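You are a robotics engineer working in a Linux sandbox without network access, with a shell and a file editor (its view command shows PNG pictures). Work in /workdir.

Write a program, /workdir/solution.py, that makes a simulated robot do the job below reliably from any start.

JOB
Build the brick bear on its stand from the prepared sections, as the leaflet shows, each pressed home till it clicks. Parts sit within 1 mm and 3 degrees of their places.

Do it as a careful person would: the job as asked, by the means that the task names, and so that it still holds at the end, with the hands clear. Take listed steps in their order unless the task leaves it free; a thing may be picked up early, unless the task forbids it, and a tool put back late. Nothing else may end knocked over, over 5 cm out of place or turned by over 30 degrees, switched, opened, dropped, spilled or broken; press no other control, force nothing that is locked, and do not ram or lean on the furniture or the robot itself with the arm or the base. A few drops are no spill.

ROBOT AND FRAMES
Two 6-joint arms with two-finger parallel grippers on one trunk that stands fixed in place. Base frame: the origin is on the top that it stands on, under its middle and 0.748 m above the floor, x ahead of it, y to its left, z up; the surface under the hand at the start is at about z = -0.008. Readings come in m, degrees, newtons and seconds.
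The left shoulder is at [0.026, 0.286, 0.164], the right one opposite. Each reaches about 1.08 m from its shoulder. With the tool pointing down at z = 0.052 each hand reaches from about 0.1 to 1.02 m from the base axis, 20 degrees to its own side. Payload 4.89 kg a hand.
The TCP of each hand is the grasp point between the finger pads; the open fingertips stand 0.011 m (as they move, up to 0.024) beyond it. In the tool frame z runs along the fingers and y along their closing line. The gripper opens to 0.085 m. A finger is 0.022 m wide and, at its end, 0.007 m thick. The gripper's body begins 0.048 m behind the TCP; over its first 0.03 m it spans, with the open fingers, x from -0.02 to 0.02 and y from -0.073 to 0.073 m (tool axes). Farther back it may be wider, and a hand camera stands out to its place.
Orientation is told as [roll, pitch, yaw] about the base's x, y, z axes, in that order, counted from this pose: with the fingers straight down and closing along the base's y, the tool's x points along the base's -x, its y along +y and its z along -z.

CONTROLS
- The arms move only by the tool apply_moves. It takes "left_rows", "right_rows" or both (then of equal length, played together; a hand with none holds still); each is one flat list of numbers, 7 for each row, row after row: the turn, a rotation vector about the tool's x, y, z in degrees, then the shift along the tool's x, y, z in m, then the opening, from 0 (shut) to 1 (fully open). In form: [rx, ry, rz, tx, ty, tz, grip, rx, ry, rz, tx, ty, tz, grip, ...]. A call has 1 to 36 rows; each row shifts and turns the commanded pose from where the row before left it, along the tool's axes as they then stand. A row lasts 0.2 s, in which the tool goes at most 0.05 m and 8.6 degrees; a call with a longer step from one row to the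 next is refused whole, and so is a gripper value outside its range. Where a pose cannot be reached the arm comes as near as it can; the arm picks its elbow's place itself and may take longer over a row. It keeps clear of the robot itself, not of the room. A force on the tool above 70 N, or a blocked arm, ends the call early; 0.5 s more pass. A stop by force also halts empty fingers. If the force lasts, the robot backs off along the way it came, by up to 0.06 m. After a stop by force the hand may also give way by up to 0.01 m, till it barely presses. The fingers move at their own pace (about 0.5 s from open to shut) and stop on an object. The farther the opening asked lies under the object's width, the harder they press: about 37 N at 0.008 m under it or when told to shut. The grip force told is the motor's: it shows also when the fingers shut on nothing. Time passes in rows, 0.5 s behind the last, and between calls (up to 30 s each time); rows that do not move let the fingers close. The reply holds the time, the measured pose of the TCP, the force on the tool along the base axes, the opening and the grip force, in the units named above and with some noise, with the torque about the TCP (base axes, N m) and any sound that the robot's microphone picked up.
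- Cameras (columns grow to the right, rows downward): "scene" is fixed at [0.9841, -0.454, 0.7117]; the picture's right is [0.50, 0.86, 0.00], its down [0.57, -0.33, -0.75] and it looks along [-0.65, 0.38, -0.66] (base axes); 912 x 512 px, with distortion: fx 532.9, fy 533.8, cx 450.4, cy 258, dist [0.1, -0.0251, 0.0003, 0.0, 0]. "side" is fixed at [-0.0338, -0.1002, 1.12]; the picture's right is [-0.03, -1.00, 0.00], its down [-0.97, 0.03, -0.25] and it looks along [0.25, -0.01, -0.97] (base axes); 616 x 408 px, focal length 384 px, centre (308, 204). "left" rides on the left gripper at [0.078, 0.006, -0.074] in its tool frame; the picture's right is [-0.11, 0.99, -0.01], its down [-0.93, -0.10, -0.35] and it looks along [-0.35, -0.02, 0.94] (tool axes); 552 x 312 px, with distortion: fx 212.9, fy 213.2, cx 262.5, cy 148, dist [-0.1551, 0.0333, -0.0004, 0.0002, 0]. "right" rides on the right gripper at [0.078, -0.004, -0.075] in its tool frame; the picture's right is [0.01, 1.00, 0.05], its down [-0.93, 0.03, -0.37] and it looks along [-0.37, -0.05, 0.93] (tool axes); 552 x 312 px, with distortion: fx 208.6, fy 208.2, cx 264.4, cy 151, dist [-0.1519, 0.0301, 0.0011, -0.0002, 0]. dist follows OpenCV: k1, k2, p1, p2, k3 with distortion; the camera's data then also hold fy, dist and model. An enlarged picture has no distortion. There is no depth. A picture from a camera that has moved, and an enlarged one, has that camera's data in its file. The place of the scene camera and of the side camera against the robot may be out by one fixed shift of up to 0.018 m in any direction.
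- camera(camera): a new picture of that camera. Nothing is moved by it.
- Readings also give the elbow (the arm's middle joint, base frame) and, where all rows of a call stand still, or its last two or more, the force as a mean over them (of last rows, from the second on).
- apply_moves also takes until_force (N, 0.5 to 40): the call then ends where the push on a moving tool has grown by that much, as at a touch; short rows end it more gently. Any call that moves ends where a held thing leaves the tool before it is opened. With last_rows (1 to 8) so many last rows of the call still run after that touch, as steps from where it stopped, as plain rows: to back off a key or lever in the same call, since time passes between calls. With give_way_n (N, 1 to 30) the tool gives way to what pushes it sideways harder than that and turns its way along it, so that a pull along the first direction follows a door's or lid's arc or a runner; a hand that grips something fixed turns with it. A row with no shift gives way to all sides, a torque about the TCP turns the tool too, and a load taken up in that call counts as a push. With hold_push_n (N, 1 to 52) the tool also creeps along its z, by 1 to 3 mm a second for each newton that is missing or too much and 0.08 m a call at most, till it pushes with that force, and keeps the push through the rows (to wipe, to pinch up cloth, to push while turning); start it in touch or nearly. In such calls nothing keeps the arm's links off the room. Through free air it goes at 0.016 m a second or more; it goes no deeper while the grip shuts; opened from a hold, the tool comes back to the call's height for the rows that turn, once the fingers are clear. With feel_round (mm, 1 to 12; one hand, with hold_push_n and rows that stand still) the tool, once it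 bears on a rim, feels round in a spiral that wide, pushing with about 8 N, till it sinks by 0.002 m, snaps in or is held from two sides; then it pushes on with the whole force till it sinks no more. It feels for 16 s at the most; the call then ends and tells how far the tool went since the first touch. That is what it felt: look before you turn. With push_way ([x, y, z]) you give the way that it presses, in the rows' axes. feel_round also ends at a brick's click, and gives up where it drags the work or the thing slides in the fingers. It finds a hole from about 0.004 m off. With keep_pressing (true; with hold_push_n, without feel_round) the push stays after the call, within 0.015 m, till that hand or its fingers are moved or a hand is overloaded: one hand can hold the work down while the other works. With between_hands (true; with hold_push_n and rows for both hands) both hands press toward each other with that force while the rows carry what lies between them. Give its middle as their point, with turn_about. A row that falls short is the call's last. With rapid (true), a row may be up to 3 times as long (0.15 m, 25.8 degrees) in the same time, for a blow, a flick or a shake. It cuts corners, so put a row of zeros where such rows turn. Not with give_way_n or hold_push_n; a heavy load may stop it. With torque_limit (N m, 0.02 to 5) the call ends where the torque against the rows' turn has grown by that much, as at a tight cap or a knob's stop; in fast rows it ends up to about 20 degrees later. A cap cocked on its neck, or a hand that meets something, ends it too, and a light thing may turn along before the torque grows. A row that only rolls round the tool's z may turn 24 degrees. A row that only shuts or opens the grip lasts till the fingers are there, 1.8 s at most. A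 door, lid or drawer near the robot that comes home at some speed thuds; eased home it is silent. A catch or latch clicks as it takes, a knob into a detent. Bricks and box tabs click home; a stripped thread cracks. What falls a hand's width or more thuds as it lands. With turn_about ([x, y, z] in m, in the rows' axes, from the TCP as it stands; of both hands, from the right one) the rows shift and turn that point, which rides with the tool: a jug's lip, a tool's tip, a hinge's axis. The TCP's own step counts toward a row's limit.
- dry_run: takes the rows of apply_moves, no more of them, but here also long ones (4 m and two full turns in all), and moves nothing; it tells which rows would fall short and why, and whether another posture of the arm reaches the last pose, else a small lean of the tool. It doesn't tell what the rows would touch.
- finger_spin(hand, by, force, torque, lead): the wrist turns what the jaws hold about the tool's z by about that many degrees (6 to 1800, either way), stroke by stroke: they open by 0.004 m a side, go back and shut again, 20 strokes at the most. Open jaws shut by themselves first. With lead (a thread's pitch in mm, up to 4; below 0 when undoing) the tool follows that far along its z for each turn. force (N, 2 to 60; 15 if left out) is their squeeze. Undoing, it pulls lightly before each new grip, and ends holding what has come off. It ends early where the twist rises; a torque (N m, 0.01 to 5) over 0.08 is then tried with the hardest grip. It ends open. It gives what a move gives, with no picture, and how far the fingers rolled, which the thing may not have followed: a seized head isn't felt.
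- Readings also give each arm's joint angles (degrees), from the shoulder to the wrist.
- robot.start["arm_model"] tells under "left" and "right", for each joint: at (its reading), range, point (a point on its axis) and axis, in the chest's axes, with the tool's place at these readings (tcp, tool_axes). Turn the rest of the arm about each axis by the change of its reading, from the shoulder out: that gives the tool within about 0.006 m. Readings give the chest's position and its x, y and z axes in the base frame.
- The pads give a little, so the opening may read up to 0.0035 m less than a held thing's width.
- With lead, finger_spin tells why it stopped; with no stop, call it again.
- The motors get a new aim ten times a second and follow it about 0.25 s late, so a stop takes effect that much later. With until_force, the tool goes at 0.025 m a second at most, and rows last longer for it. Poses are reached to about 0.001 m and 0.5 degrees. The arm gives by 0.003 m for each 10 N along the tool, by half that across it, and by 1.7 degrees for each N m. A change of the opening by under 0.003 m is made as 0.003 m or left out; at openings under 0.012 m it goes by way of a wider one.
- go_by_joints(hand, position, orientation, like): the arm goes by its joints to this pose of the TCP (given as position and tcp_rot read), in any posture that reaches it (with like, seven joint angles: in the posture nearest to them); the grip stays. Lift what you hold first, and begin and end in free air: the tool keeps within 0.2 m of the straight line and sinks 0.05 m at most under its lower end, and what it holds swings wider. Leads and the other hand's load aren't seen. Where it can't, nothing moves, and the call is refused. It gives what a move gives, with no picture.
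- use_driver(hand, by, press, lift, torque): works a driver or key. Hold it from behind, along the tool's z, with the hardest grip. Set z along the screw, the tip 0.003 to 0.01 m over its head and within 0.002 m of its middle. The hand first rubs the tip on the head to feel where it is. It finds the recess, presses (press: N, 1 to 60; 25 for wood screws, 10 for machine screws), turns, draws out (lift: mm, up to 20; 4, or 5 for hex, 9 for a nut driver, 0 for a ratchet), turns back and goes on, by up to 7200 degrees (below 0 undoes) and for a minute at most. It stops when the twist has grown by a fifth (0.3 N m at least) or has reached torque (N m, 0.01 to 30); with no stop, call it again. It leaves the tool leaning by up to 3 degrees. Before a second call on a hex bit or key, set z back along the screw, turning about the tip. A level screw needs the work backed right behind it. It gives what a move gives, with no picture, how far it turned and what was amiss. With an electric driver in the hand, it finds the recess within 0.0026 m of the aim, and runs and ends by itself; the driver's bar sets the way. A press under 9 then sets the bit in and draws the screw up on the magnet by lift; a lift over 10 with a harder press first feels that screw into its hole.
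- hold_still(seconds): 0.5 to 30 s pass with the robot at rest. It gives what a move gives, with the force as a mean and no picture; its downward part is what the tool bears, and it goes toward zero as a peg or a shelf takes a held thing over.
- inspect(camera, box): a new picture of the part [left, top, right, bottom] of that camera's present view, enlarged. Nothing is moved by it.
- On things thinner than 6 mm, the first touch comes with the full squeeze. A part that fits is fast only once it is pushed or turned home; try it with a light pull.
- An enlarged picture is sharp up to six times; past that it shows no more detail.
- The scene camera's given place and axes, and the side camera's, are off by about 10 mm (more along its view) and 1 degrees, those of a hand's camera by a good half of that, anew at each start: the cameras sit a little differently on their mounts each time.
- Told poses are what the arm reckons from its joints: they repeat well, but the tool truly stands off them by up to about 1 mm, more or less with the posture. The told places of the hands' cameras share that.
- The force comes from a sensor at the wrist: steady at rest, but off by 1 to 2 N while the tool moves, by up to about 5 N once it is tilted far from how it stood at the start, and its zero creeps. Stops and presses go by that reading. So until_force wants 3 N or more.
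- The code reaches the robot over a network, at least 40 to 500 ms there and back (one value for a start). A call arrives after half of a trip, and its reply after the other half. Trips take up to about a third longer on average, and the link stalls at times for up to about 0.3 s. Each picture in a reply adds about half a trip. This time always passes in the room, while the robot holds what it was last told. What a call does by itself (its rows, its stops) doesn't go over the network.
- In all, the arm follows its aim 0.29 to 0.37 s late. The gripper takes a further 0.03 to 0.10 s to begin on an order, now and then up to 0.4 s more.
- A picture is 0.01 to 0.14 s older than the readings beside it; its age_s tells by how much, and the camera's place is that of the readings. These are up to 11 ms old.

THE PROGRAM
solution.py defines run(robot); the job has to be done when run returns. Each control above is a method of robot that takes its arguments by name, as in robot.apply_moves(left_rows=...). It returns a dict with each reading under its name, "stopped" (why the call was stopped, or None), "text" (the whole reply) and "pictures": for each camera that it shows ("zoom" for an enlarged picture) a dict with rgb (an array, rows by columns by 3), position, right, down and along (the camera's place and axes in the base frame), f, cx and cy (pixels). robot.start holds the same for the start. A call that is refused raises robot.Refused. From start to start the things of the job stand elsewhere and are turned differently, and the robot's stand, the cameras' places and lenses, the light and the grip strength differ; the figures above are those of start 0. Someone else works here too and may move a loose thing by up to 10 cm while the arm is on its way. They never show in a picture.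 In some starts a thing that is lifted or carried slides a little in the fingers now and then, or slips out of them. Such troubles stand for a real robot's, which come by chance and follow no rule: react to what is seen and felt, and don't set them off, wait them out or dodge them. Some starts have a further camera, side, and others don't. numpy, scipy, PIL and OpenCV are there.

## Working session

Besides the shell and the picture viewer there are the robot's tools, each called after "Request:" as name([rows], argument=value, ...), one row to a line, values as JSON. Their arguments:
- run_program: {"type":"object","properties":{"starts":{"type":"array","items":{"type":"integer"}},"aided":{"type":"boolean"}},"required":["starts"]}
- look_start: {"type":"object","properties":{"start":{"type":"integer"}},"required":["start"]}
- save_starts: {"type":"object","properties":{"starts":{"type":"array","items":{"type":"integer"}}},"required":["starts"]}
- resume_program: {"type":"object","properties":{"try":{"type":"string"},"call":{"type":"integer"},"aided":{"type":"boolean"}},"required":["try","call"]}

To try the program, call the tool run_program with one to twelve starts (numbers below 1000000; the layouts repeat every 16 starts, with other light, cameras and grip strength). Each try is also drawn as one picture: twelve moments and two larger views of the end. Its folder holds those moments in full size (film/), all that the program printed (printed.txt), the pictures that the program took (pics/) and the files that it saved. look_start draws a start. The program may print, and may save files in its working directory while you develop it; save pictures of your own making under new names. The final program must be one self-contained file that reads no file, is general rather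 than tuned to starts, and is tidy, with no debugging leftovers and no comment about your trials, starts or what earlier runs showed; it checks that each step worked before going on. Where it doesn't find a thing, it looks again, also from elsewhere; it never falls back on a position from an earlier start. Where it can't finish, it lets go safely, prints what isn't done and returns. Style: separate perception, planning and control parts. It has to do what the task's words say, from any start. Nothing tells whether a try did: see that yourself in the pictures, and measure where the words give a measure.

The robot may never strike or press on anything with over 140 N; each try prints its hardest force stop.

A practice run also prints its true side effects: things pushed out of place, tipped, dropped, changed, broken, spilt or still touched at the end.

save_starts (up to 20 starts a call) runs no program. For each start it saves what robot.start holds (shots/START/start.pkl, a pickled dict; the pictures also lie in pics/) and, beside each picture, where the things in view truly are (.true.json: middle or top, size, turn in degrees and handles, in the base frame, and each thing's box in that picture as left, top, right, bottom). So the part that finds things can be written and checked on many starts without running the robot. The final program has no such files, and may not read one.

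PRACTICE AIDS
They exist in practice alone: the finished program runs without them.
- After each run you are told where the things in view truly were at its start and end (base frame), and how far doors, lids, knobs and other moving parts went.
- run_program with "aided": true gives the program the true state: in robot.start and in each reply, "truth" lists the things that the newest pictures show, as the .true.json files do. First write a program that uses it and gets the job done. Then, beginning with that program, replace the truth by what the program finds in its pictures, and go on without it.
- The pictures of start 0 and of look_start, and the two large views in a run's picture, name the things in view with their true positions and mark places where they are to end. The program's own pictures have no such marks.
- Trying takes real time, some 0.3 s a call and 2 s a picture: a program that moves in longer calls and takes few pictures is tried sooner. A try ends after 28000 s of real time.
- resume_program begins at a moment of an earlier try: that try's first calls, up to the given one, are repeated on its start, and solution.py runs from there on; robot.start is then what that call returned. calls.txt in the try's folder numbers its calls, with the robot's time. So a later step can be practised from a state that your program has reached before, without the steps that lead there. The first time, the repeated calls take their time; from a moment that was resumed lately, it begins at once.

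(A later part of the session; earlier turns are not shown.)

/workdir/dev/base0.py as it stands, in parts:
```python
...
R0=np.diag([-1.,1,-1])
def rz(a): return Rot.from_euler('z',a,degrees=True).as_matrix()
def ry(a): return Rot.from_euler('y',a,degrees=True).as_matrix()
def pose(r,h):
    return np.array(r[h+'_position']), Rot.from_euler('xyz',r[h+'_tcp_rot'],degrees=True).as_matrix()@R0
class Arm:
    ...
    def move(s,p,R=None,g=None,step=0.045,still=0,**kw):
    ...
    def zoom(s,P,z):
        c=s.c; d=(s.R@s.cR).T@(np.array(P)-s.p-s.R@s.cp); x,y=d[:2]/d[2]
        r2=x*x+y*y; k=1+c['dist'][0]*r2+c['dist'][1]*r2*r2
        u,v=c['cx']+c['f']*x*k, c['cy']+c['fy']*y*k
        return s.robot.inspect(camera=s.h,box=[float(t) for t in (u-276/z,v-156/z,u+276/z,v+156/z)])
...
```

View /workdir/pics/l1.png

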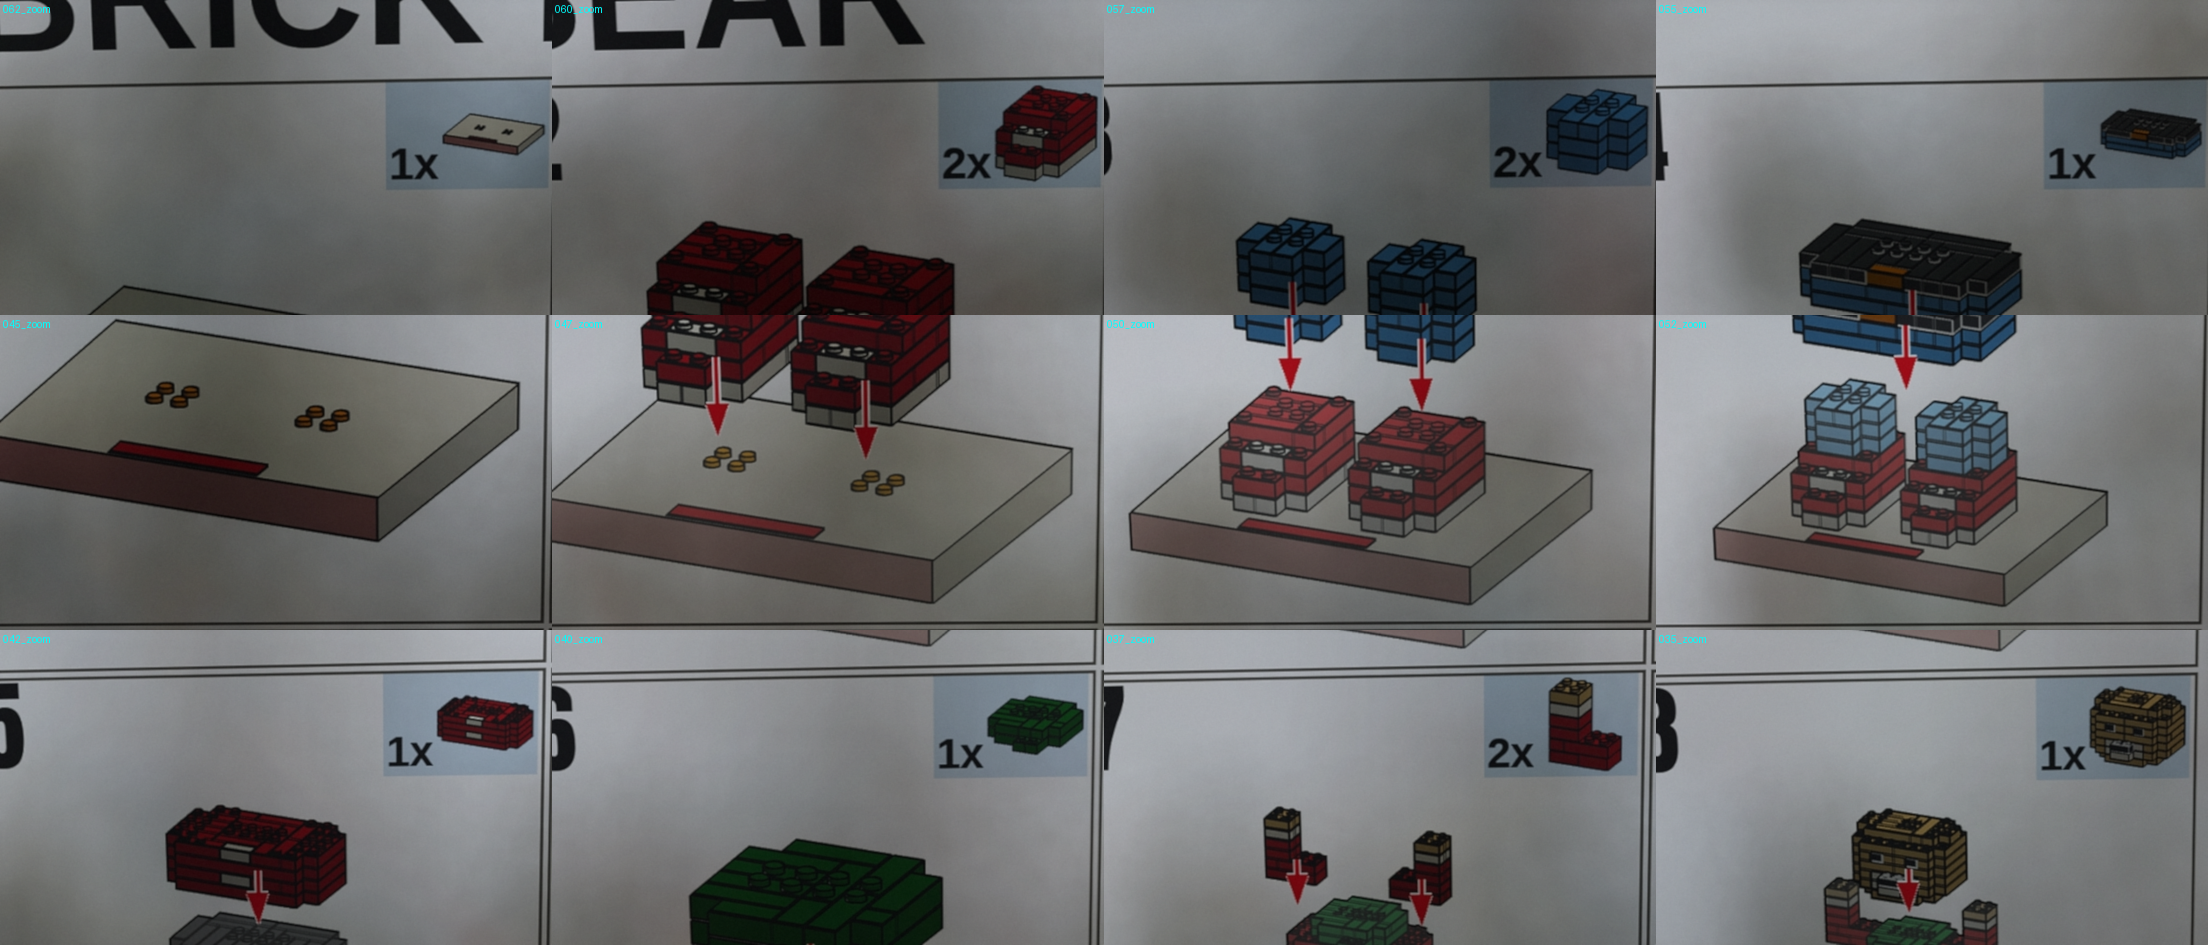

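View /workdir/pics/l2.png

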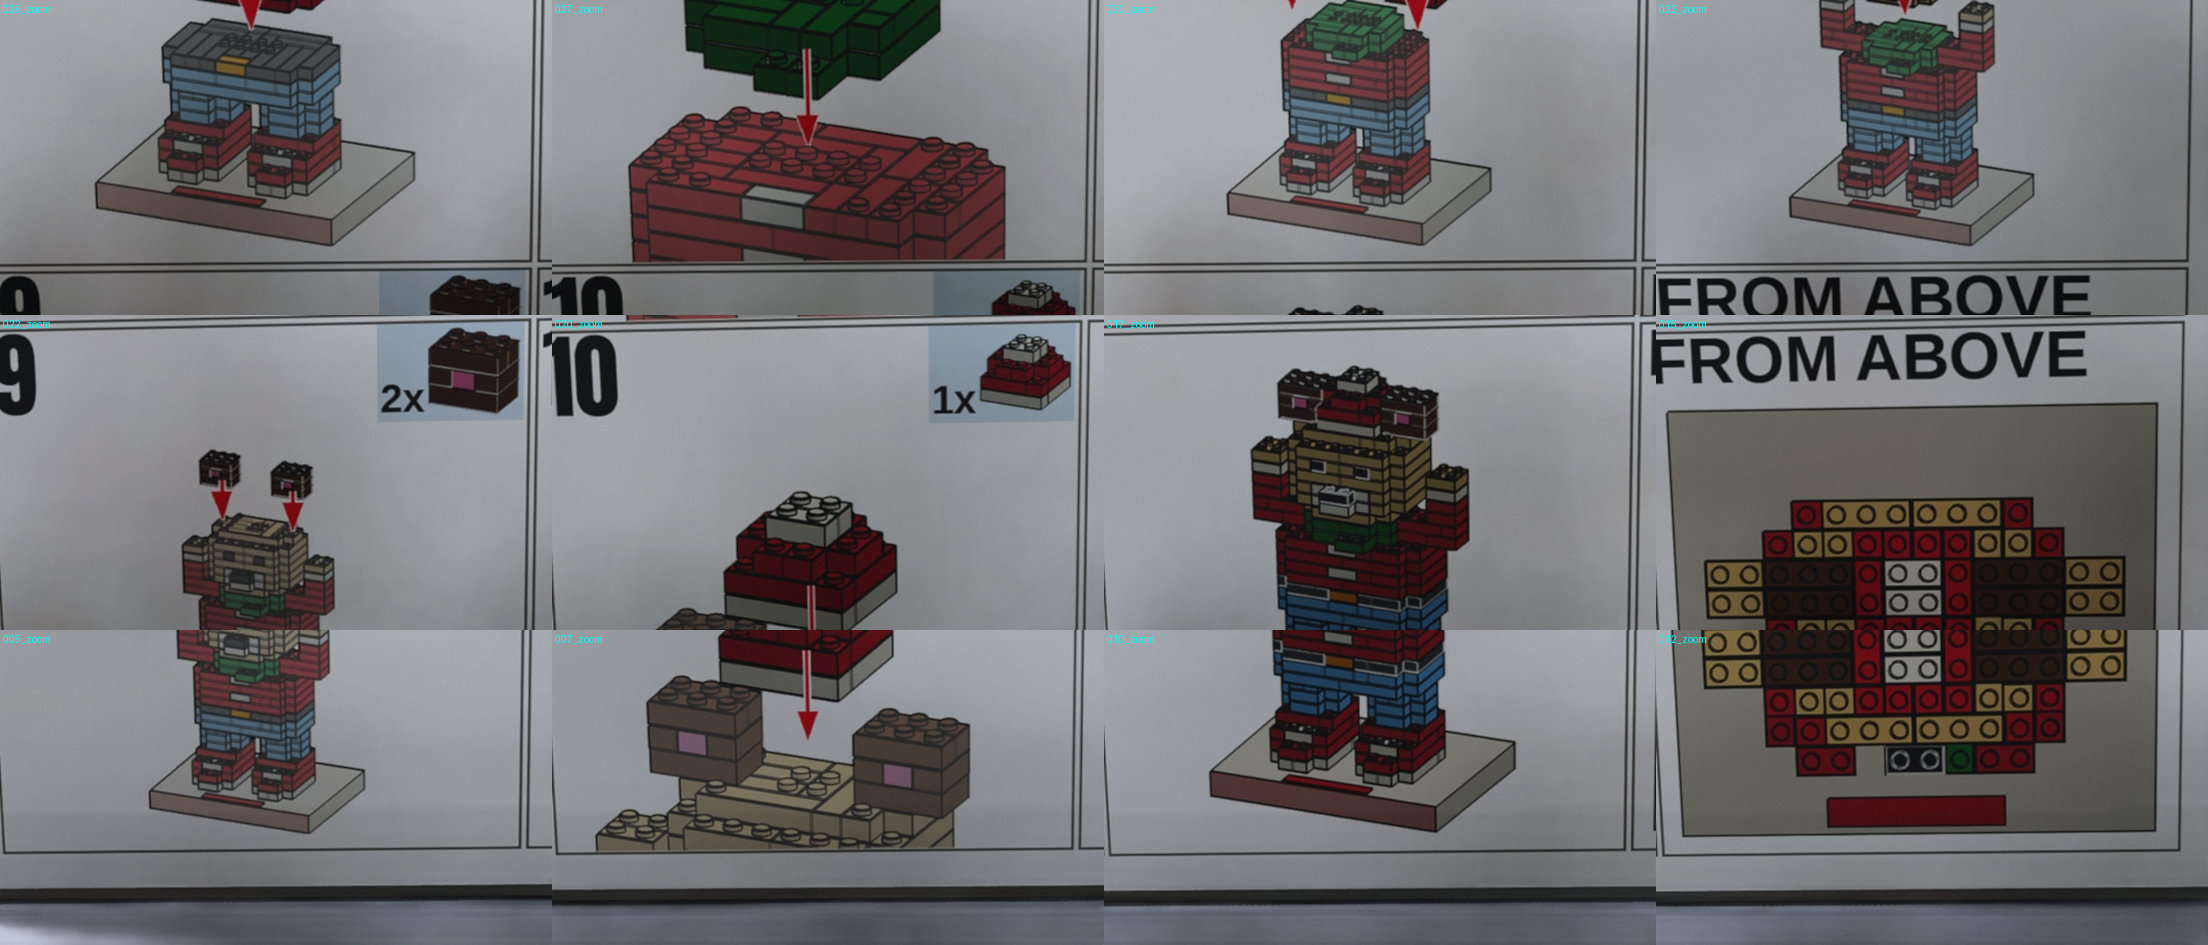

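```bash
cd /workdir; cat dev/base0.py > solution.py; cat >> solution.py <<'E'
def heading(h,p):
    s=1 if h=='left' else -1
    d=np.array(p[:2])-[0.06,0.42*s]; r=np.linalg.norm(d)
    return np.degrees(np.arctan2(d[1],d[0])+s*np.arcsin(0.134/r))
def run(robot):
    A={h:Arm(robot,h) for h in ('left','right')}
    TT=robot.start['truth']; T={t['name']:t for t in TT}
    lf=T['leaflet']; out=[]
    def keep(tag,a,r):
        p=dict(list(r['pictures'].values())[0]); p['tag']=tag; p['hand']=a.h; p['tcp']=pose(a.r,a.h); out.append(p)
    for a in A.values(): a.move([a.p[0],a.p[1],0.34],R0)
    park={'left':[0.4,0.6,0.34],'right':[0.4,-0.6,0.34]}
    for h,a in A.items(): a.move(park[h],R0)
    for c in ('scene','side'):
        if c in robot.start['pictures']: keep('fixed',a,robot.camera(camera=c))
    for h,a in A.items():
        s=1 if h=='left' else -1
        for x,y in ((0.42,0.25),(0.42,0.0),(0.25,0.0),(0.27,0.2)):
            a.move([x,y*s,0.34],R0,still=3)
            keep('survey',a,robot.camera(camera=h))
            keep('survey2',a,a.zoom([x-0.03 if x>0.3 else 0.17,y*s*(1 if x>0.3 else 1.2),0],2))
            if h=='left' and (x,y)==(0.25,0.0):
                a.move([0.35,lf['centre'][1]+0.0,0.34],ry(-25)@R0,still=2)
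                keep('leaflet',a,a.zoom(lf['centre'],1.8))
        for t in TT:
            P=np.array(t['centre'])
            if 0.24<P[0]<0.37 and 0<=P[1]*s<0.16:
                hd=heading(h,P)
                ys=sorted(((t['yaw']+25+90*k-hd+180)%360-180) for k in range(4))
                a.move([P[0],P[1],0.15])
                for y in ys:
                    if abs(y)>160: y=np.sign(y)*160
                    R=rz(hd+y)@R0
                    p=P-R@np.array([-0.06,0,0]); p[2]=t['foot_top_z'][0]+0.075
                    a.move(p,R,still=2)
                    keep(('obl',t),a,a.zoom(P,4 if max(t['size'])<0.06 else 3 if max(t['size'])<0.1 else 2))
                R=rz(hd+ys[2])@R0
                p=P-R@np.array([0.06,0,0]); p[2]=t['foot_top_z'][0]+0.11
                a.move(p,R,still=2)
                keep(('top',t),a,a.zoom(P,4 if max(t['size'])<0.06 else 3 if max(t['size'])<0.1 else 2))
        a.move([a.p[0],a.p[1],0.34],R0)
        a.move([0.4,0.2*s,0.34])
        a.move(park[h])
    pickle.dump({'pics':out,'truth':TT,'start':robot.start},open('data.pkl','wb'))
E
```

```text
(no output)
```

Request:
run_program(starts=[1,2,4], aided=true)

```text
start 1: the program crashed; ended at 24 s after 15 calls; force stops 0; side effects: none; picture: runs/005_start1/film.png
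truly, at the start (base frame, m): weighted stand middle [0.325, -0.065, 0.006], turned 173.0 degrees; brick bear boot middle [0.239, 0.37, 0.011], turned 47.0 degrees; brick bear boot middle [0.418, -0.179, 0.011], turned 16.0 degrees; brick bear leg middle [0.336, -0.188, 0.008], turned -116.0 degrees; brick bear leg middle [0.373, -0.393, 0.008], turned 119.0 degrees; brick bear hip piece middle [0.239, 0.12, 0.008], turned -153.0 degrees; brick bear chest piece middle [0.373, 0.27, 0.011], turned 109.0 degrees; brick bear scarf middle [0.229, -0.189, 0.004], turned 98.0 degrees; brick bear arm middle [0.424, 0.046, 0.016], turned -54.0 degrees; brick bear arm middle [0.31, 0.254, 0.016], turned -148.0 degrees; brick bear head middle [0.168, -0.04, 0.02], turned 54.0 degrees; brick bear ear middle [0.564, 0.261, 0.007], turned 174.0 degrees; brick bear ear middle [0.356, -0.281, 0.007], turned 137.0 degrees; brick bear hat middle [0.424, 0.143, 0.01], turned -30.0 degrees; leaflet middle [0.604, -0.033, 0.132], turned -93.0 degrees
truly, at the end (base frame, m): weighted stand middle [0.325, -0.065, 0.006], turned 173.0 degrees; brick bear boot middle [0.239, 0.37, 0.011], turned 47.0 degrees; brick bear boot middle [0.418, -0.179, 0.011], turned 16.0 degrees; brick bear leg middle [0.336, -0.188, 0.008], turned -116.0 degrees; brick bear leg middle [0.373, -0.393, 0.008], turned 119.0 degrees; brick bear hip piece middle [0.239, 0.12, 0.008], turned -153.0 degrees; brick bear chest piece middle [0.373, 0.27, 0.011], turned 109.0 degrees; brick bear scarf middle [0.229, -0.189, 0.004], turned 98.0 degrees; brick bear arm middle [0.424, 0.046, 0.016], turned -54.0 degrees; brick bear arm middle [0.31, 0.254, 0.016], turned -148.0 degrees; brick bear head middle [0.168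, -0.04, 0.02], turned 54.0 degrees; brick bear ear middle [0.564, 0.261, 0.007], turned 174.0 degrees; brick bear ear middle [0.356, -0.281, 0.007], turned 137.0 degrees; brick bear hat middle [0.424, 0.143, 0.01], turned -30.0 degrees; leaflet middle [0.604, -0.033, 0.132], turned -93.0 degrees
Traceback (most recent call last):
  File "solution.py", line 58, in run
    keep('survey2',a,a.zoom([x-0.03 if x>0.3 else 0.17,y*s*(1 if x>0.3 else 1.2),0],2))
                     ~~~~~~^^^^^^^^^^^^^^^^^^^^^^^^^^^^^^^^^^^^^^^^^^^^^^^^^^^^^^^^^^^
  File "solution.py", line 35, in zoom
    return s.robot.inspect(camera=s.h,box=[float(t) for t in (u-276/z,v-156/z,u+276/z,v+156/z)])
           ~~~~~~~~~~~~~~~^^^^^^^^^^^^^^^^^^^^^^^^^^^^^^^^^^^^^^^^^^^^^^^^^^^^^^^^^^^^^^^^^^^^^^
Refused: -10.601307452954217 is not a number from 0 to 312

start 2: the program crashed; ended at 14 s after 15 calls; force stops 0; side effects: none; picture: runs/005_start2/film.png
truly, at the start (base frame, m): weighted stand middle [0.246, 0.157, 0.009], turned 17.0 degrees; brick bear boot middle [0.303, -0.381, 0.014], turned 30.0 degrees; brick bear boot middle [0.444, -0.275, 0.014], turned -145.0 degrees; brick bear leg middle [0.395, 0.356, 0.01], turned 127.0 degrees; brick bear leg middle [0.48, 0.199, 0.01], turned 88.0 degrees; brick bear hip piece middle [0.466, 0.125, 0.01], turned 146.0 degrees; brick bear chest piece middle [0.389, -0.121, 0.014], turned 153.0 degrees; brick bear scarf middle [0.342, -0.277, 0.007], turned 156.0 degrees; brick bear arm middle [0.28, 0.033, 0.019], turned -125.0 degrees; brick bear arm middle [0.476, 0.262, 0.019], turned -39.0 degrees; brick bear head middle [0.406, -0.017, 0.023], turned -89.0 degrees; brick bear ear middle [0.397, 0.186, 0.01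], turned -20.0 degrees; brick bear ear middle [0.248, -0.04, 0.01], turned 92.0 degrees; brick bear hat middle [0.337, 0.277, 0.013], turned -29.0 degrees; leaflet middle [0.66, -0.031, 0.124], turned -85.0 degrees
truly, at the end (base frame, m): weighted stand middle [0.246, 0.157, 0.009], turned 17.0 degrees; brick bear boot middle [0.303, -0.381, 0.014], turned 30.0 degrees; brick bear boot middle [0.444, -0.275, 0.014], turned -145.0 degrees; brick bear leg middle [0.395, 0.356, 0.01], turned 127.0 degrees; brick bear leg middle [0.48, 0.199, 0.01], turned 88.0 degrees; brick bear hip piece middle [0.466, 0.125, 0.01], turned 146.0 degrees; brick bear chest piece middle [0.389, -0.121, 0.014], turned 153.0 degrees; brick bear scarf middle [0.342, -0.277, 0.007], turned 156.0 degrees; brick bear arm middle [0.28, 0.033, 0.019], turned -125.0 degrees; brick bear arm middle [0.476, 0.262, 0.019], turned -39.0 degrees; brick bear head middle [0.406, -0.017, 0.023], turned -89.0 degrees; brick bear ear middle [0.397, 0.186, 0.01], turned -20.0 degrees; brick bear ear middle [0.248, -0.04, 0.01], turned 92.0 degrees; brick bear hat middle [0.337, 0.277, 0.013], turned -29.0 degrees
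Traceback (most recent call last):
  File "solution.py", line 58, in run
    keep('survey2',a,a.zoom([x-0.03 if x>0.3 else 0.17,y*s*(1 if x>0.3 else 1.2),0],2))
                     ~~~~~~^^^^^^^^^^^^^^^^^^^^^^^^^^^^^^^^^^^^^^^^^^^^^^^^^^^^^^^^^^^
  File "solution.py", line 35, in zoom
    return s.robot.inspect(camera=s.h,box=[float(t) for t in (u-276/z,v-156/z,u+276/z,v+156/z)])
           ~~~~~~~~~~~~~~~^^^^^^^^^^^^^^^^^^^^^^^^^^^^^^^^^^^^^^^^^^^^^^^^^^^^^^^^^^^^^^^^^^^^^^
Refused: -15.248439916606358 is not a number from 0 to 312

start 4: the program crashed; ended at 21 s after 20 calls; force stops 0; side effects: none; picture: runs/005_start4/film.png
truly, at the start (base frame, m): weighted stand middle [0.398, -0.3, 0.0], turned -174.0 degrees; brick bear boot middle [0.377, 0.142, 0.005], turned -12.0 degrees; brick bear boot middle [0.164, -0.043, 0.005], turned -134.0 degrees; brick bear leg middle [0.21, -0.223, 0.001], turned 79.0 degrees; brick bear leg middle [0.213, -0.084, 0.001], turned -163.0 degrees; brick bear hip piece middle [0.292, -0.104, 0.001], turned -40.0 degrees; brick bear chest piece middle [0.354, 0.019, 0.005], turned 14.0 degrees; brick bear scarf middle [0.277, -0.414, -0.002], turned 19.0 degrees; brick bear arm middle [0.243, 0.027, 0.01], turned 76.0 degrees; brick bear arm middle [0.405, 0.252, 0.01], turned -115.0 degrees; brick bear head middle [0.252, 0.192, 0.014], turned -26.0 degrees; brick bear ear middle [0.124, 0.292, 0.001], turned -168.0 degrees; brick bear ear middle [0.285, 0.349, 0.001], turned 54.0 degrees; brick bear hat middle [0.485, -0.025, 0.004], turned 66.0 degrees; leaflet middle [0.623, -0.036, 0.129], turned -89.0 degrees
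truly, at the end (base frame, m): weighted stand middle [0.398, -0.3, 0.0], turned -174.0 degrees; brick bear boot middle [0.377, 0.142, 0.005], turned -12.0 degrees; brick bear boot middle [0.164, -0.043, 0.005], turned -134.0 degrees; brick bear leg middle [0.21, -0.223, 0.001], turned 79.0 degrees; brick bear leg middle [0.213, -0.084, 0.001], turned -163.0 degrees; brick bear hip piece middle [0.292, -0.104, 0.001], turned -40.0 degrees; brick bear chest piece middle [0.354, 0.019, 0.005], turned 14.0 degrees; brick bear scarf middle [0.277, -0.414, -0.002], turned 19.0 degrees; brick bear arm middle [0.243, 0.027, 0.01], turned 76.0 degrees; brick bear arm middle [0.405, 0.252, 0.01], turned -115.0 degrees; brick bear head middle [0.252, 0.192, 0.014], turned -26.0 degrees; brick bear ear middle [0.124, 0.292, 0.001], turned -168.0 degrees; brick bear ear middle [0.285, 0.349, 0.001], turned 54.0 degrees; brick bear hat middle [0.485, -0.025, 0.004], turned 66.0 degrees
Traceback (most recent call last):
  File "solution.py", line 58, in run
    keep('survey2',a,a.zoom([x-0.03 if x>0.3 else 0.17,y*s*(1 if x>0.3 else 1.2),0],2))
                     ~~~~~~^^^^^^^^^^^^^^^^^^^^^^^^^^^^^^^^^^^^^^^^^^^^^^^^^^^^^^^^^^^
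  File "solution.py", line 35, in zoom
    return s.robot.inspect(camera=s.h,box=[float(t) for t in (u-276/z,v-156/z,u+276/z,v+156/z)])
           ~~~~~~~~~~~~~~~^^^^^^^^^^^^^^^^^^^^^^^^^^^^^^^^^^^^^^^^^^^^^^^^^^^^^^^^^^^^^^^^^^^^^^
Refused: -9.16873130992488 is not a number from 0 to 312
```

```bash
cd /workdir; ls runs runs/005*; df -h . | tail -1
```

```text
runs:
002_start0
003_start1
004_start1
005_start1
005_start2
005_start4

runs/005_start1:
calls.txt
film
film.png
pics
printed.txt
solution.py

runs/005_start2:
calls.txt
film
film.png
pics
printed.txt
solution.py

runs/005_start4:
calls.txt
film
film.png
pics
printed.txt
solution.py
/dev/vda        252G  1.5G   80G   2% /
```

```bash
cd /workdir; for f in dev/base0.py solution.py; do sed -i 's|^        return s.robot.inspect|        u=np.clip(u,276/z+.01,551.99-276/z); v=np.clip(v,156/z+.01,311.99-156/z)\n        return s.robot.inspect|' $f; done
```

```text
(no output)
```

Request:
run_program(starts=[1,2,4,7,10,11,13,15], aided=true)

```text
start 1: the program ran to its end; ended at 91 s after 49 calls; force stops 0; side effects: none; picture: runs/006_start1/film.png
truly, at the start (base frame, m): weighted stand middle [0.325, -0.065, 0.006], turned 173.0 degrees; brick bear boot middle [0.239, 0.37, 0.011], turned 47.0 degrees; brick bear boot middle [0.418, -0.179, 0.011], turned 16.0 degrees; brick bear leg middle [0.336, -0.188, 0.008], turned -116.0 degrees; brick bear leg middle [0.373, -0.393, 0.008], turned 119.0 degrees; brick bear hip piece middle [0.239, 0.12, 0.008], turned -153.0 degrees; brick bear chest piece middle [0.373, 0.27, 0.011], turned 109.0 degrees; brick bear scarf middle [0.229, -0.189, 0.004], turned 98.0 degrees; brick bear arm middle [0.424, 0.046, 0.016], turned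 -54.0 degrees; brick bear arm middle [0.31, 0.254, 0.016], turned -148.0 degrees; brick bear head middle [0.168, -0.04, 0.02], turned 54.0 degrees; brick bear ear middle [0.564, 0.261, 0.007], turned 174.0 degrees; brick bear ear middle [0.356, -0.281, 0.007], turned 137.0 degrees; brick bear hat middle [0.424, 0.143, 0.01], turned -30.0 degrees; leaflet middle [0.604, -0.033, 0.132], turned -93.0 degrees
truly, at the end (base frame, m): weighted stand middle [0.325, -0.065, 0.006], turned 173.0 degrees; brick bear boot middle [0.239, 0.37, 0.011], turned 47.0 degrees; brick bear boot middle [0.418, -0.179, 0.011], turned 16.0 degrees; brick bear leg middle [0.336, -0.188, 0.008], turned -116.0 degrees; brick bear leg middle [0.373, -0.393, 0.008], turned 119.0 degrees; brick bear hip piece middle [0.239, 0.12, 0.008], turned -153.0 degrees; brick bear chest piece middle [0.373, 0.27, 0.011], turned 109.0 degrees; brick bear scarf middle [0.229, -0.189, 0.004], turned 98.0 degrees; brick bear arm middle [0.424, 0.046, 0.016], turned -54.0 degrees; brick bear arm middle [0.31, 0.254, 0.016], turned -148.0 degrees; brick bear head middle [0.168, -0.04, 0.02], turned 54.0 degrees; brick bear ear middle [0.564, 0.261, 0.007], turned 174.0 degrees; brick bear ear middle [0.356, -0.281, 0.007], turned 137.0 degrees; brick bear hat middle [0.424, 0.143, 0.01], turned -30.0 degrees

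start 2: the program ran to its end; ended at 102 s after 71 calls; force stops 0; side effects: none; picture: runs/006_start2/film.png
truly, at the start (base frame, m): weighted stand middle [0.246, 0.157, 0.009], turned 17.0 degrees; brick bear boot middle [0.303, -0.381, 0.014], turned 30.0 degrees; brick bear boot middle [0.444, -0.275, 0.014], turned -145.0 degrees; brick bear leg middle [0.395, 0.356, 0.01], turned 127.0 degrees; brick bear leg middle [0.48, 0.199, 0.01], turned 88.0 degrees; brick bear hip piece middle [0.466, 0.125, 0.01], turned 146.0 degrees; brick bear chest piece middle [0.389, -0.121, 0.014], turned 153.0 degrees; brick bear scarf middle [0.342, -0.277, 0.007], turned 156.0 degrees; brick bear arm middle [0.28, 0.033, 0.019], turned -125.0 degrees; brick bear arm middle [0.476, 0.262, 0.019], turned -39.0 degrees; brick bear head middle [0.406, -0.017, 0.023], turned -89.0 degrees; brick bear ear middle [0.397, 0.186, 0.01], turned -20.0 degrees; brick bear ear middle [0.248, -0.04, 0.01], turned 92.0 degrees; brick bear hat middle [0.337, 0.277, 0.013], turned -29.0 degrees; leaflet middle [0.66, -0.031, 0.124], turned -85.0 degrees
truly, at the end (base frame, m): weighted stand middle [0.246, 0.157, 0.009], turned 17.0 degrees; brick bear boot middle [0.303, -0.381, 0.014], turned 30.0 degrees; brick bear boot middle [0.444, -0.275, 0.014], turned -145.0 degrees; brick bear leg middle [0.395, 0.356, 0.01], turned 127.0 degrees; brick bear leg middle [0.48, 0.199, 0.01], turned 88.0 degrees; brick bear hip piece middle [0.466, 0.125, 0.01], turned 146.0 degrees; brick bear chest piece middle [0.389, -0.121, 0.014], turned 153.0 degrees; brick bear scarf middle [0.342, -0.277, 0.007], turned 156.0 degrees; brick bear arm middle [0.28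, 0.033, 0.019], turned -125.0 degrees; brick bear arm middle [0.476, 0.262, 0.019], turned -39.0 degrees; brick bear head middle [0.406, -0.017, 0.023], turned -89.0 degrees; brick bear ear middle [0.397, 0.186, 0.01], turned -20.0 degrees; brick bear ear middle [0.248, -0.04, 0.01], turned 92.0 degrees; brick bear hat middle [0.337, 0.277, 0.013], turned -29.0 degrees
STOP None [-0.0148  0.003   0.0197]
STOP None [ 0.0338 -0.0651  0.0198]

start 4: the program ran to its end; ended at 103 s after 71 calls; force stops 0; side effects: none; picture: runs/006_start4/film.png
truly, at the start (base frame, m): weighted stand middle [0.398, -0.3, 0.0], turned -174.0 degrees; brick bear boot middle [0.377, 0.142, 0.005], turned -12.0 degrees; brick bear boot middle [0.164, -0.043, 0.005], turned -134.0 degrees; brick bear leg middle [0.21, -0.223, 0.001], turned 79.0 degrees; brick bear leg middle [0.213, -0.084, 0.001], turned -163.0 degrees; brick bear hip piece middle [0.292, -0.104, 0.001], turned -40.0 degrees; brick bear chest piece middle [0.354, 0.019, 0.005], turned 14.0 degrees; brick bear scarf middle [0.277, -0.414, -0.002], turned 19.0 degrees; brick bear arm middle [0.243, 0.027, 0.01], turned 76.0 degrees; brick bear arm middle [0.405, 0.252, 0.01], turned -115.0 degrees; brick bear head middle [0.252, 0.192, 0.014], turned -26.0 degrees; brick bear ear middle [0.124, 0.292, 0.001], turned -168.0 degrees; brick bear ear middle [0.285, 0.349, 0.001], turned 54.0 degrees; brick bear hat middle [0.485, -0.025, 0.004], turned 66.0 degrees; leaflet middle [0.623, -0.036, 0.129], turned -89.0 degrees
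truly, at the end (base frame, m): weighted stand middle [0.398, -0.3, 0.0], turned -174.0 degrees; brick bear boot middle [0.377, 0.142, 0.005], turned -12.0 degrees; brick bear boot middle [0.164, -0.043, 0.005], turned -134.0 degrees; brick bear leg middle [0.21, -0.223, 0.001], turned 79.0 degrees; brick bear leg middle [0.213, -0.084, 0.001], turned -163.0 degrees; brick bear hip piece middle [0.292, -0.104, 0.001], turned -40.0 degrees; brick bear chest piece middle [0.354, 0.019, 0.005], turned 14.0 degrees; brick bear scarf middle [0.277, -0.414, -0.002], turned 19.0 degrees; brick bear arm middle [0.243, 0.027, 0.01], turned 76.0 degrees; brick bear arm middle [0.405, 0.252, 0.01], turned -115.0 degrees; brick bear head middle [0.252, 0.192, 0.014], turned -26.0 degrees; brick bear ear middle [0.124, 0.292, 0.001], turned -168.0 degrees; brick bear ear middle [0.285, 0.349, 0.001], turned 54.0 degrees; brick bear hat middle [0.485, -0.025, 0.004], turned 66.0 degrees
STOP None [-0.0225 -0.0055  0.0316]
STOP None [ 0.0483 -0.0522  0.0314]

start 7: the program ran to its end; ended at 85 s after 60 calls; force stops 0; side effects: none; picture: runs/006_start7/film.png
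truly, at the start (base frame, m): weighted stand middle [0.318, 0.004, 0.005], turned -103.0 degrees; brick bear boot middle [0.217, 0.172, 0.009], turned 62.0 degrees; brick bear boot middle [0.393, 0.238, 0.009], turned 8.0 degrees; brick bear leg middle [0.338, 0.352, 0.006], turned -145.0 degrees; brick bear leg middle [0.438, -0.152, 0.006], turned -23.0 degrees; brick bear hip piece middle [0.309, -0.29, 0.006], turned -47.0 degrees; brick bear chest piece middle [0.503, 0.141, 0.009], turned -67.0 degrees; brick bear scarf middle [0.251, -0.138, 0.003], turned 43.0 degrees; brick bear arm middle [0.256, 0.449, 0.015], turned -103.0 degrees; brick bear arm middle [0.281, 0.169, 0.015], turned 144.0 degrees; brick bear head middle [0.44, -0.036, 0.019], turned 125.0 degrees; brick bear ear middle [0.429, 0.082, 0.005], turned -3.0 degrees; brick bear ear middle [0.514, -0.276, 0.005], turned 21.0 degrees; brick bear hat middle [0.347, -0.178, 0.009], turned -81.0 degrees; leaflet middle [0.656, -0.01, 0.125], turned -93.0 degrees
truly, at the end (base frame, m): weighted stand middle [0.318, 0.004, 0.005], turned -103.0 degrees; brick bear boot middle [0.217, 0.172, 0.009], turned 62.0 degrees; brick bear boot middle [0.393, 0.238, 0.009], turned 8.0 degrees; brick bear leg middle [0.338, 0.352, 0.006], turned -145.0 degrees; brick bear leg middle [0.438, -0.152, 0.006], turned -23.0 degrees; brick bear hip piece middle [0.309, -0.29, 0.006], turned -47.0 degrees; brick bear chest piece middle [0.503, 0.141, 0.009], turned -67.0 degrees; brick bear scarf middle [0.251, -0.138, 0.003], turned 43.0 degrees; brick bear arm middle [0.256, 0.449, 0.015], turned -103.0 degrees; brick bear arm middle [0.281, 0.169, 0.015], turned 144.0 degrees; brick bear head middle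 [0.44, -0.036, 0.019], turned 125.0 degrees; brick bear ear middle [0.429, 0.082, 0.005], turned -3.0 degrees; brick bear ear middle [0.514, -0.276, 0.005], turned 21.0 degrees; brick bear hat middle [0.347, -0.178, 0.009], turned -81.0 degrees

start 10: the program ran to its end; ended at 122 s after 71 calls; force stops 0; side effects: none; picture: runs/006_start10/film.png
truly, at the start (base frame, m): weighted stand middle [0.35, 0.216, 0.004], turned -159.0 degrees; brick bear boot middle [0.411, 0.041, 0.008], turned 174.0 degrees; brick bear boot middle [0.25, 0.463, 0.008], turned -176.0 degrees; brick bear leg middle [0.327, -0.004, 0.005], turned 0.0 degrees; brick bear leg middle [0.244, 0.166, 0.005], turned 169.0 degrees; brick bear hip piece middle [0.201, 0.038, 0.005], turned -77.0 degrees; brick bear chest piece middle [0.395, -0.084, 0.008], turned -93.0 degrees; brick bear scarf middle [0.437, -0.197, 0.002], turned -172.0 degrees; brick bear arm middle [0.323, 0.357, 0.014], turned 161.0 degrees; brick bear arm middle [0.277, 0.057, 0.014], turned -144.0 degrees; brick bear head middle [0.074, 0.154, 0.018], turned -37.0 degrees; brick bear ear middle [0.317, 0.111, 0.004], turned 90.0 degrees; brick bear ear middle [0.345, -0.278, 0.004], turned -124.0 degrees; brick bear hat middle [0.465, 0.151, 0.008], turned -174.0 degrees; leaflet middle [0.632, 0.109, 0.129], turned -96.0 degrees
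truly, at the end (base frame, m): weighted stand middle [0.35, 0.216, 0.004], turned -159.0 degrees; brick bear boot middle [0.411, 0.041, 0.008], turned 174.0 degrees; brick bear boot middle [0.25, 0.463, 0.008], turned -176.0 degrees; brick bear leg middle [0.327, -0.004, 0.005], turned 0.0 degrees; brick bear leg middle [0.244, 0.166, 0.005], turned 169.0 degrees; brick bear hip piece middle [0.201, 0.038, 0.005], turned -77.0 degrees; brick bear chest piece middle [0.395, -0.084, 0.008], turned -93.0 degrees; brick bear scarf middle [0.437, -0.197, 0.002], turned -172.0 degrees; brick bear arm middle [0.323, 0.357, 0.014], turned 161.0 degrees; brick bear arm middle [0.277, 0.057, 0.014], turned -144.0 degrees; brick bear head middle [0.074, 0.154, 0.018], turned -37.0 degrees; brick bear ear middle [0.317, 0.111, 0.004], turned 90.0 degrees; brick bear ear middle [0.345, -0.278, 0.004], turned -124.0 degrees; brick bear hat middle [0.465, 0.151, 0.008], turned -174.0 degrees
STOP None [-0.0077  0.0032  0.0112]
STOP None [ 0.0204 -0.0694  0.0113]

start 11: the program ran to its end; ended at 115 s after 71 calls; force stops 0; side effects: none; picture: runs/006_start11/film.png
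truly, at the start (base frame, m): weighted stand middle [0.123, 0.241, 0.005], turned 162.0 degrees; brick bear boot middle [0.331, 0.077, 0.01], turned 33.0 degrees; brick bear boot middle [0.394, -0.325, 0.01], turned 31.0 degrees; brick bear leg middle [0.231, -0.011, 0.007], turned -119.0 degrees; brick bear leg middle [0.383, -0.2, 0.007], turned 101.0 degrees; brick bear hip piece middle [0.431, -0.042, 0.007], turned 79.0 degrees; brick bear chest piece middle [0.439, 0.232, 0.01], turned 2.0 degrees; brick bear scarf middle [0.3, -0.104, 0.004], turned 56.0 degrees; brick bear arm middle [0.307, -0.018, 0.016], turned 158.0 degrees; brick bear arm middle [0.244, 0.38, 0.016], turned -13.0 degrees; brick bear head middle [0.288, 0.176, 0.02], turned -14.0 degrees; brick bear ear middle [0.382, 0.307, 0.006], turned 3.0 degrees; brick bear ear middle [0.13, 0.109, 0.006], turned -163.0 degrees; brick bear hat middle [0.223, -0.132, 0.009], turned -89.0 degrees; leaflet middle [0.618, 0.067, 0.129], turned -86.0 degrees
truly, at the end (base frame, m): weighted stand middle [0.123, 0.241, 0.005], turned 162.0 degrees; brick bear boot middle [0.331, 0.077, 0.01], turned 33.0 degrees; brick bear boot middle [0.394, -0.325, 0.01], turned 31.0 degrees; brick bear leg middle [0.231, -0.011, 0.007], turned -119.0 degrees; brick bear leg middle [0.383, -0.2, 0.007], turned 101.0 degrees; brick bear hip piece middle [0.431, -0.042, 0.007], turned 79.0 degrees; brick bear chest piece middle [0.439, 0.232, 0.01], turned 2.0 degrees; brick bear scarf middle [0.3, -0.104, 0.004], turned 56.0 degrees; brick bear arm middle [0.307, -0.018, 0.016], turned 158.0 degrees; brick bear arm middle [0.244, 0.38, 0.016], turned -13.0 degrees; brick bear head middle [0.288, 0.176, 0.02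], turned -14.0 degrees; brick bear ear middle [0.382, 0.307, 0.006], turned 3.0 degrees; brick bear ear middle [0.13, 0.109, 0.006], turned -163.0 degrees; brick bear hat middle [0.223, -0.132, 0.009], turned -89.0 degrees
STOP None [-0.007   0.0033  0.0102]
STOP None [ 0.0197 -0.0613  0.0101]

start 13: the program ran to its end; ended at 92 s after 60 calls; force stops 0; side effects: none; picture: runs/006_start13/film.png
truly, at the start (base frame, m): weighted stand middle [0.388, -0.263, 0.006], turned -163.0 degrees; brick bear boot middle [0.242, 0.037, 0.011], turned -98.0 degrees; brick bear boot middle [0.395, 0.177, 0.011], turned 37.0 degrees; brick bear leg middle [0.037, -0.251, 0.008], turned 26.0 degrees; brick bear leg middle [0.226, -0.146, 0.008], turned -25.0 degrees; brick bear hip piece middle [0.393, 0.263, 0.008], turned -94.0 degrees; brick bear chest piece middle [0.398, -0.058, 0.011], turned 121.0 degrees; brick bear scarf middle [0.318, 0.01, 0.005], turned 125.0 degrees; brick bear arm middle [0.253, -0.396, 0.017], turned 77.0 degrees; brick bear arm middle [0.21, -0.043, 0.017], turned 120.0 degrees; brick bear head middle [0.039, 0.129, 0.021], turned 28.0 degrees; brick bear ear middle [0.152, 0.152, 0.007], turned 9.0 degrees; brick bear ear middle [0.291, 0.31, 0.007], turned 108.0 degrees; brick bear hat middle [0.215, 0.219, 0.01], turned 2.0 degrees; leaflet middle [0.569, 0.088, 0.121], turned -84.0 degrees
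truly, at the end (base frame, m): weighted stand middle [0.388, -0.263, 0.006], turned -163.0 degrees; brick bear boot middle [0.242, 0.037, 0.011], turned -98.0 degrees; brick bear boot middle [0.395, 0.177, 0.011], turned 37.0 degrees; brick bear leg middle [0.037, -0.251, 0.008], turned 26.0 degrees; brick bear leg middle [0.226, -0.146, 0.008], turned -25.0 degrees; brick bear hip piece middle [0.393, 0.263, 0.008], turned -94.0 degrees; brick bear chest piece middle [0.398, -0.058, 0.011], turned 121.0 degrees; brick bear scarf middle [0.318, 0.01, 0.005], turned 125.0 degrees; brick bear arm middle [0.253, -0.396, 0.017], turned 77.0 degrees; brick bear arm middle [0.21, -0.043, 0.017], turned 120.0 degrees; brick bear head middle [0.039, 0.129, 0.021], turned 28.0 degrees; brick bear ear middle [0.152, 0.152, 0.007], turned 9.0 degrees; brick bear ear middle [0.291, 0.31, 0.007], turned 108.0 degrees; brick bear hat middle [0.215, 0.219, 0.01], turned 2.0 degrees; baseplate middle [0.514, 0.804, -0.041], turned -84.0 degrees
STOP None [-0.0088  0.0027  0.0124]
STOP None [ 0.0169 -0.0704  0.0127]

start 15: the program ran to its end; ended at 114 s after 71 calls; force stops 0; side effects: none; picture: runs/006_start15/film.png
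truly, at the start (base frame, m): weighted stand middle [0.315, -0.236, 0.008], turned 89.0 degrees; brick bear boot middle [0.386, 0.27, 0.013], turned 13.0 degrees; brick bear boot middle [0.3, -0.073, 0.013], turned 164.0 degrees; brick bear leg middle [0.32, 0.109, 0.01], turned -71.0 degrees; brick bear leg middle [0.268, 0.018, 0.01], turned 153.0 degrees; brick bear hip piece middle [0.183, 0.049, 0.01], turned -75.0 degrees; brick bear chest piece middle [0.458, 0.135, 0.013], turned -22.0 degrees; brick bear scarf middle [0.234, -0.444, 0.006], turned 28.0 degrees; brick bear arm middle [0.232, 0.3, 0.018], turned -19.0 degrees; brick bear arm middle [0.31, 0.35, 0.018], turned 68.0 degrees; brick bear head middle [0.398, -0.023, 0.022], turned -48.0 degrees; brick bear ear middle [0.127, -0.243, 0.009], turned 65.0 degrees; brick bear ear middle [0.169, -0.209, 0.009], turned -141.0 degrees; brick bear hat middle [0.444, -0.216, 0.012], turned -19.0 degrees; leaflet middle [0.598, -0.124, 0.128], turned -90.0 degrees
truly, at the end (base frame, m): weighted stand middle [0.315, -0.236, 0.008], turned 89.0 degrees; brick bear boot middle [0.386, 0.27, 0.013], turned 13.0 degrees; brick bear boot middle [0.3, -0.073, 0.013], turned 164.0 degrees; brick bear leg middle [0.32, 0.109, 0.01], turned -71.0 degrees; brick bear leg middle [0.268, 0.018, 0.01], turned 153.0 degrees; brick bear hip piece middle [0.183, 0.049, 0.01], turned -75.0 degrees; brick bear chest piece middle [0.458, 0.135, 0.013], turned -22.0 degrees; brick bear scarf middle [0.234, -0.444, 0.006], turned 28.0 degrees; brick bear arm middle [0.232, 0.3, 0.018], turned -19.0 degrees; brick bear arm middle [0.31, 0.35, 0.018], turned 68.0 degrees; brick bear head middle [0.398, -0.023, 0.022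], turned -48.0 degrees; brick bear ear middle [0.127, -0.243, 0.009], turned 65.0 degrees; brick bear ear middle [0.169, -0.209, 0.009], turned -141.0 degrees; brick bear hat middle [0.444, -0.216, 0.012], turned -19.0 degrees; sorting tray middle [0.506, 0.786, -0.03], turned -91.0 degrees
STOP None [-0.0176  0.0027  0.0248]
STOP None [ 0.0406 -0.0585  0.0249]
```

```bash
cd /workdir; python3 -c "
import pickle,glob
for f in sorted(glob.glob('runs/006*/data.pkl')):
    d=pickle.load(open(f,'rb')); print(f,[p['tag'][1]['name'].replace('brick bear ','') for p in d['pics'] if p['tag'][0]=='top'])
"
```

```text
runs/006_start1/data.pkl ['weighted stand']
runs/006_start10/data.pkl ['arm', 'ear', 'leg']
runs/006_start11/data.pkl ['boot', 'scarf', 'arm']
runs/006_start13/data.pkl ['boot', 'scarf']
runs/006_start15/data.pkl ['leg', 'leg', 'boot']
runs/006_start2/data.pkl ['weighted stand', 'arm', 'ear']
runs/006_start4/data.pkl ['chest piece', 'arm', 'hip piece']
runs/006_start7/data.pkl ['weighted stand', 'scarf']
```

```bash
cd /workdir; cat > dev/show1.py <<'E'
import pickle,glob,sys,numpy as np
from PIL import Image
def get(run,name,k=0):
    d=pickle.load(open(f'runs/{run}/data.pkl','rb'))
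    return [p for p in d['pics'] if isinstance(p['tag'],tuple) and name in p['tag'][1]['name'].replace('bear','')][5*k:5*k+5]
if __name__=='__main__':
    rows=[]
    for a in sys.argv[2:]:
        run,name=a.split(':')
        rows.append(np.hstack([p['rgb'][::-1,::-1][:310,76:476] for p in get(run,name)]))
    Image.fromarray(np.vstack(rows)).save(sys.argv[1])
E
python3 dev/show1.py pics/p1.png 006_start1:stand 006_start11:boot 006_start15:leg 006_start4:hip;  python3 dev/show1.py pics/p2.png 006_start4:chest 006_start11:scarf 006_start10:arm 006_start10:ear
```

```text
(no output)
```

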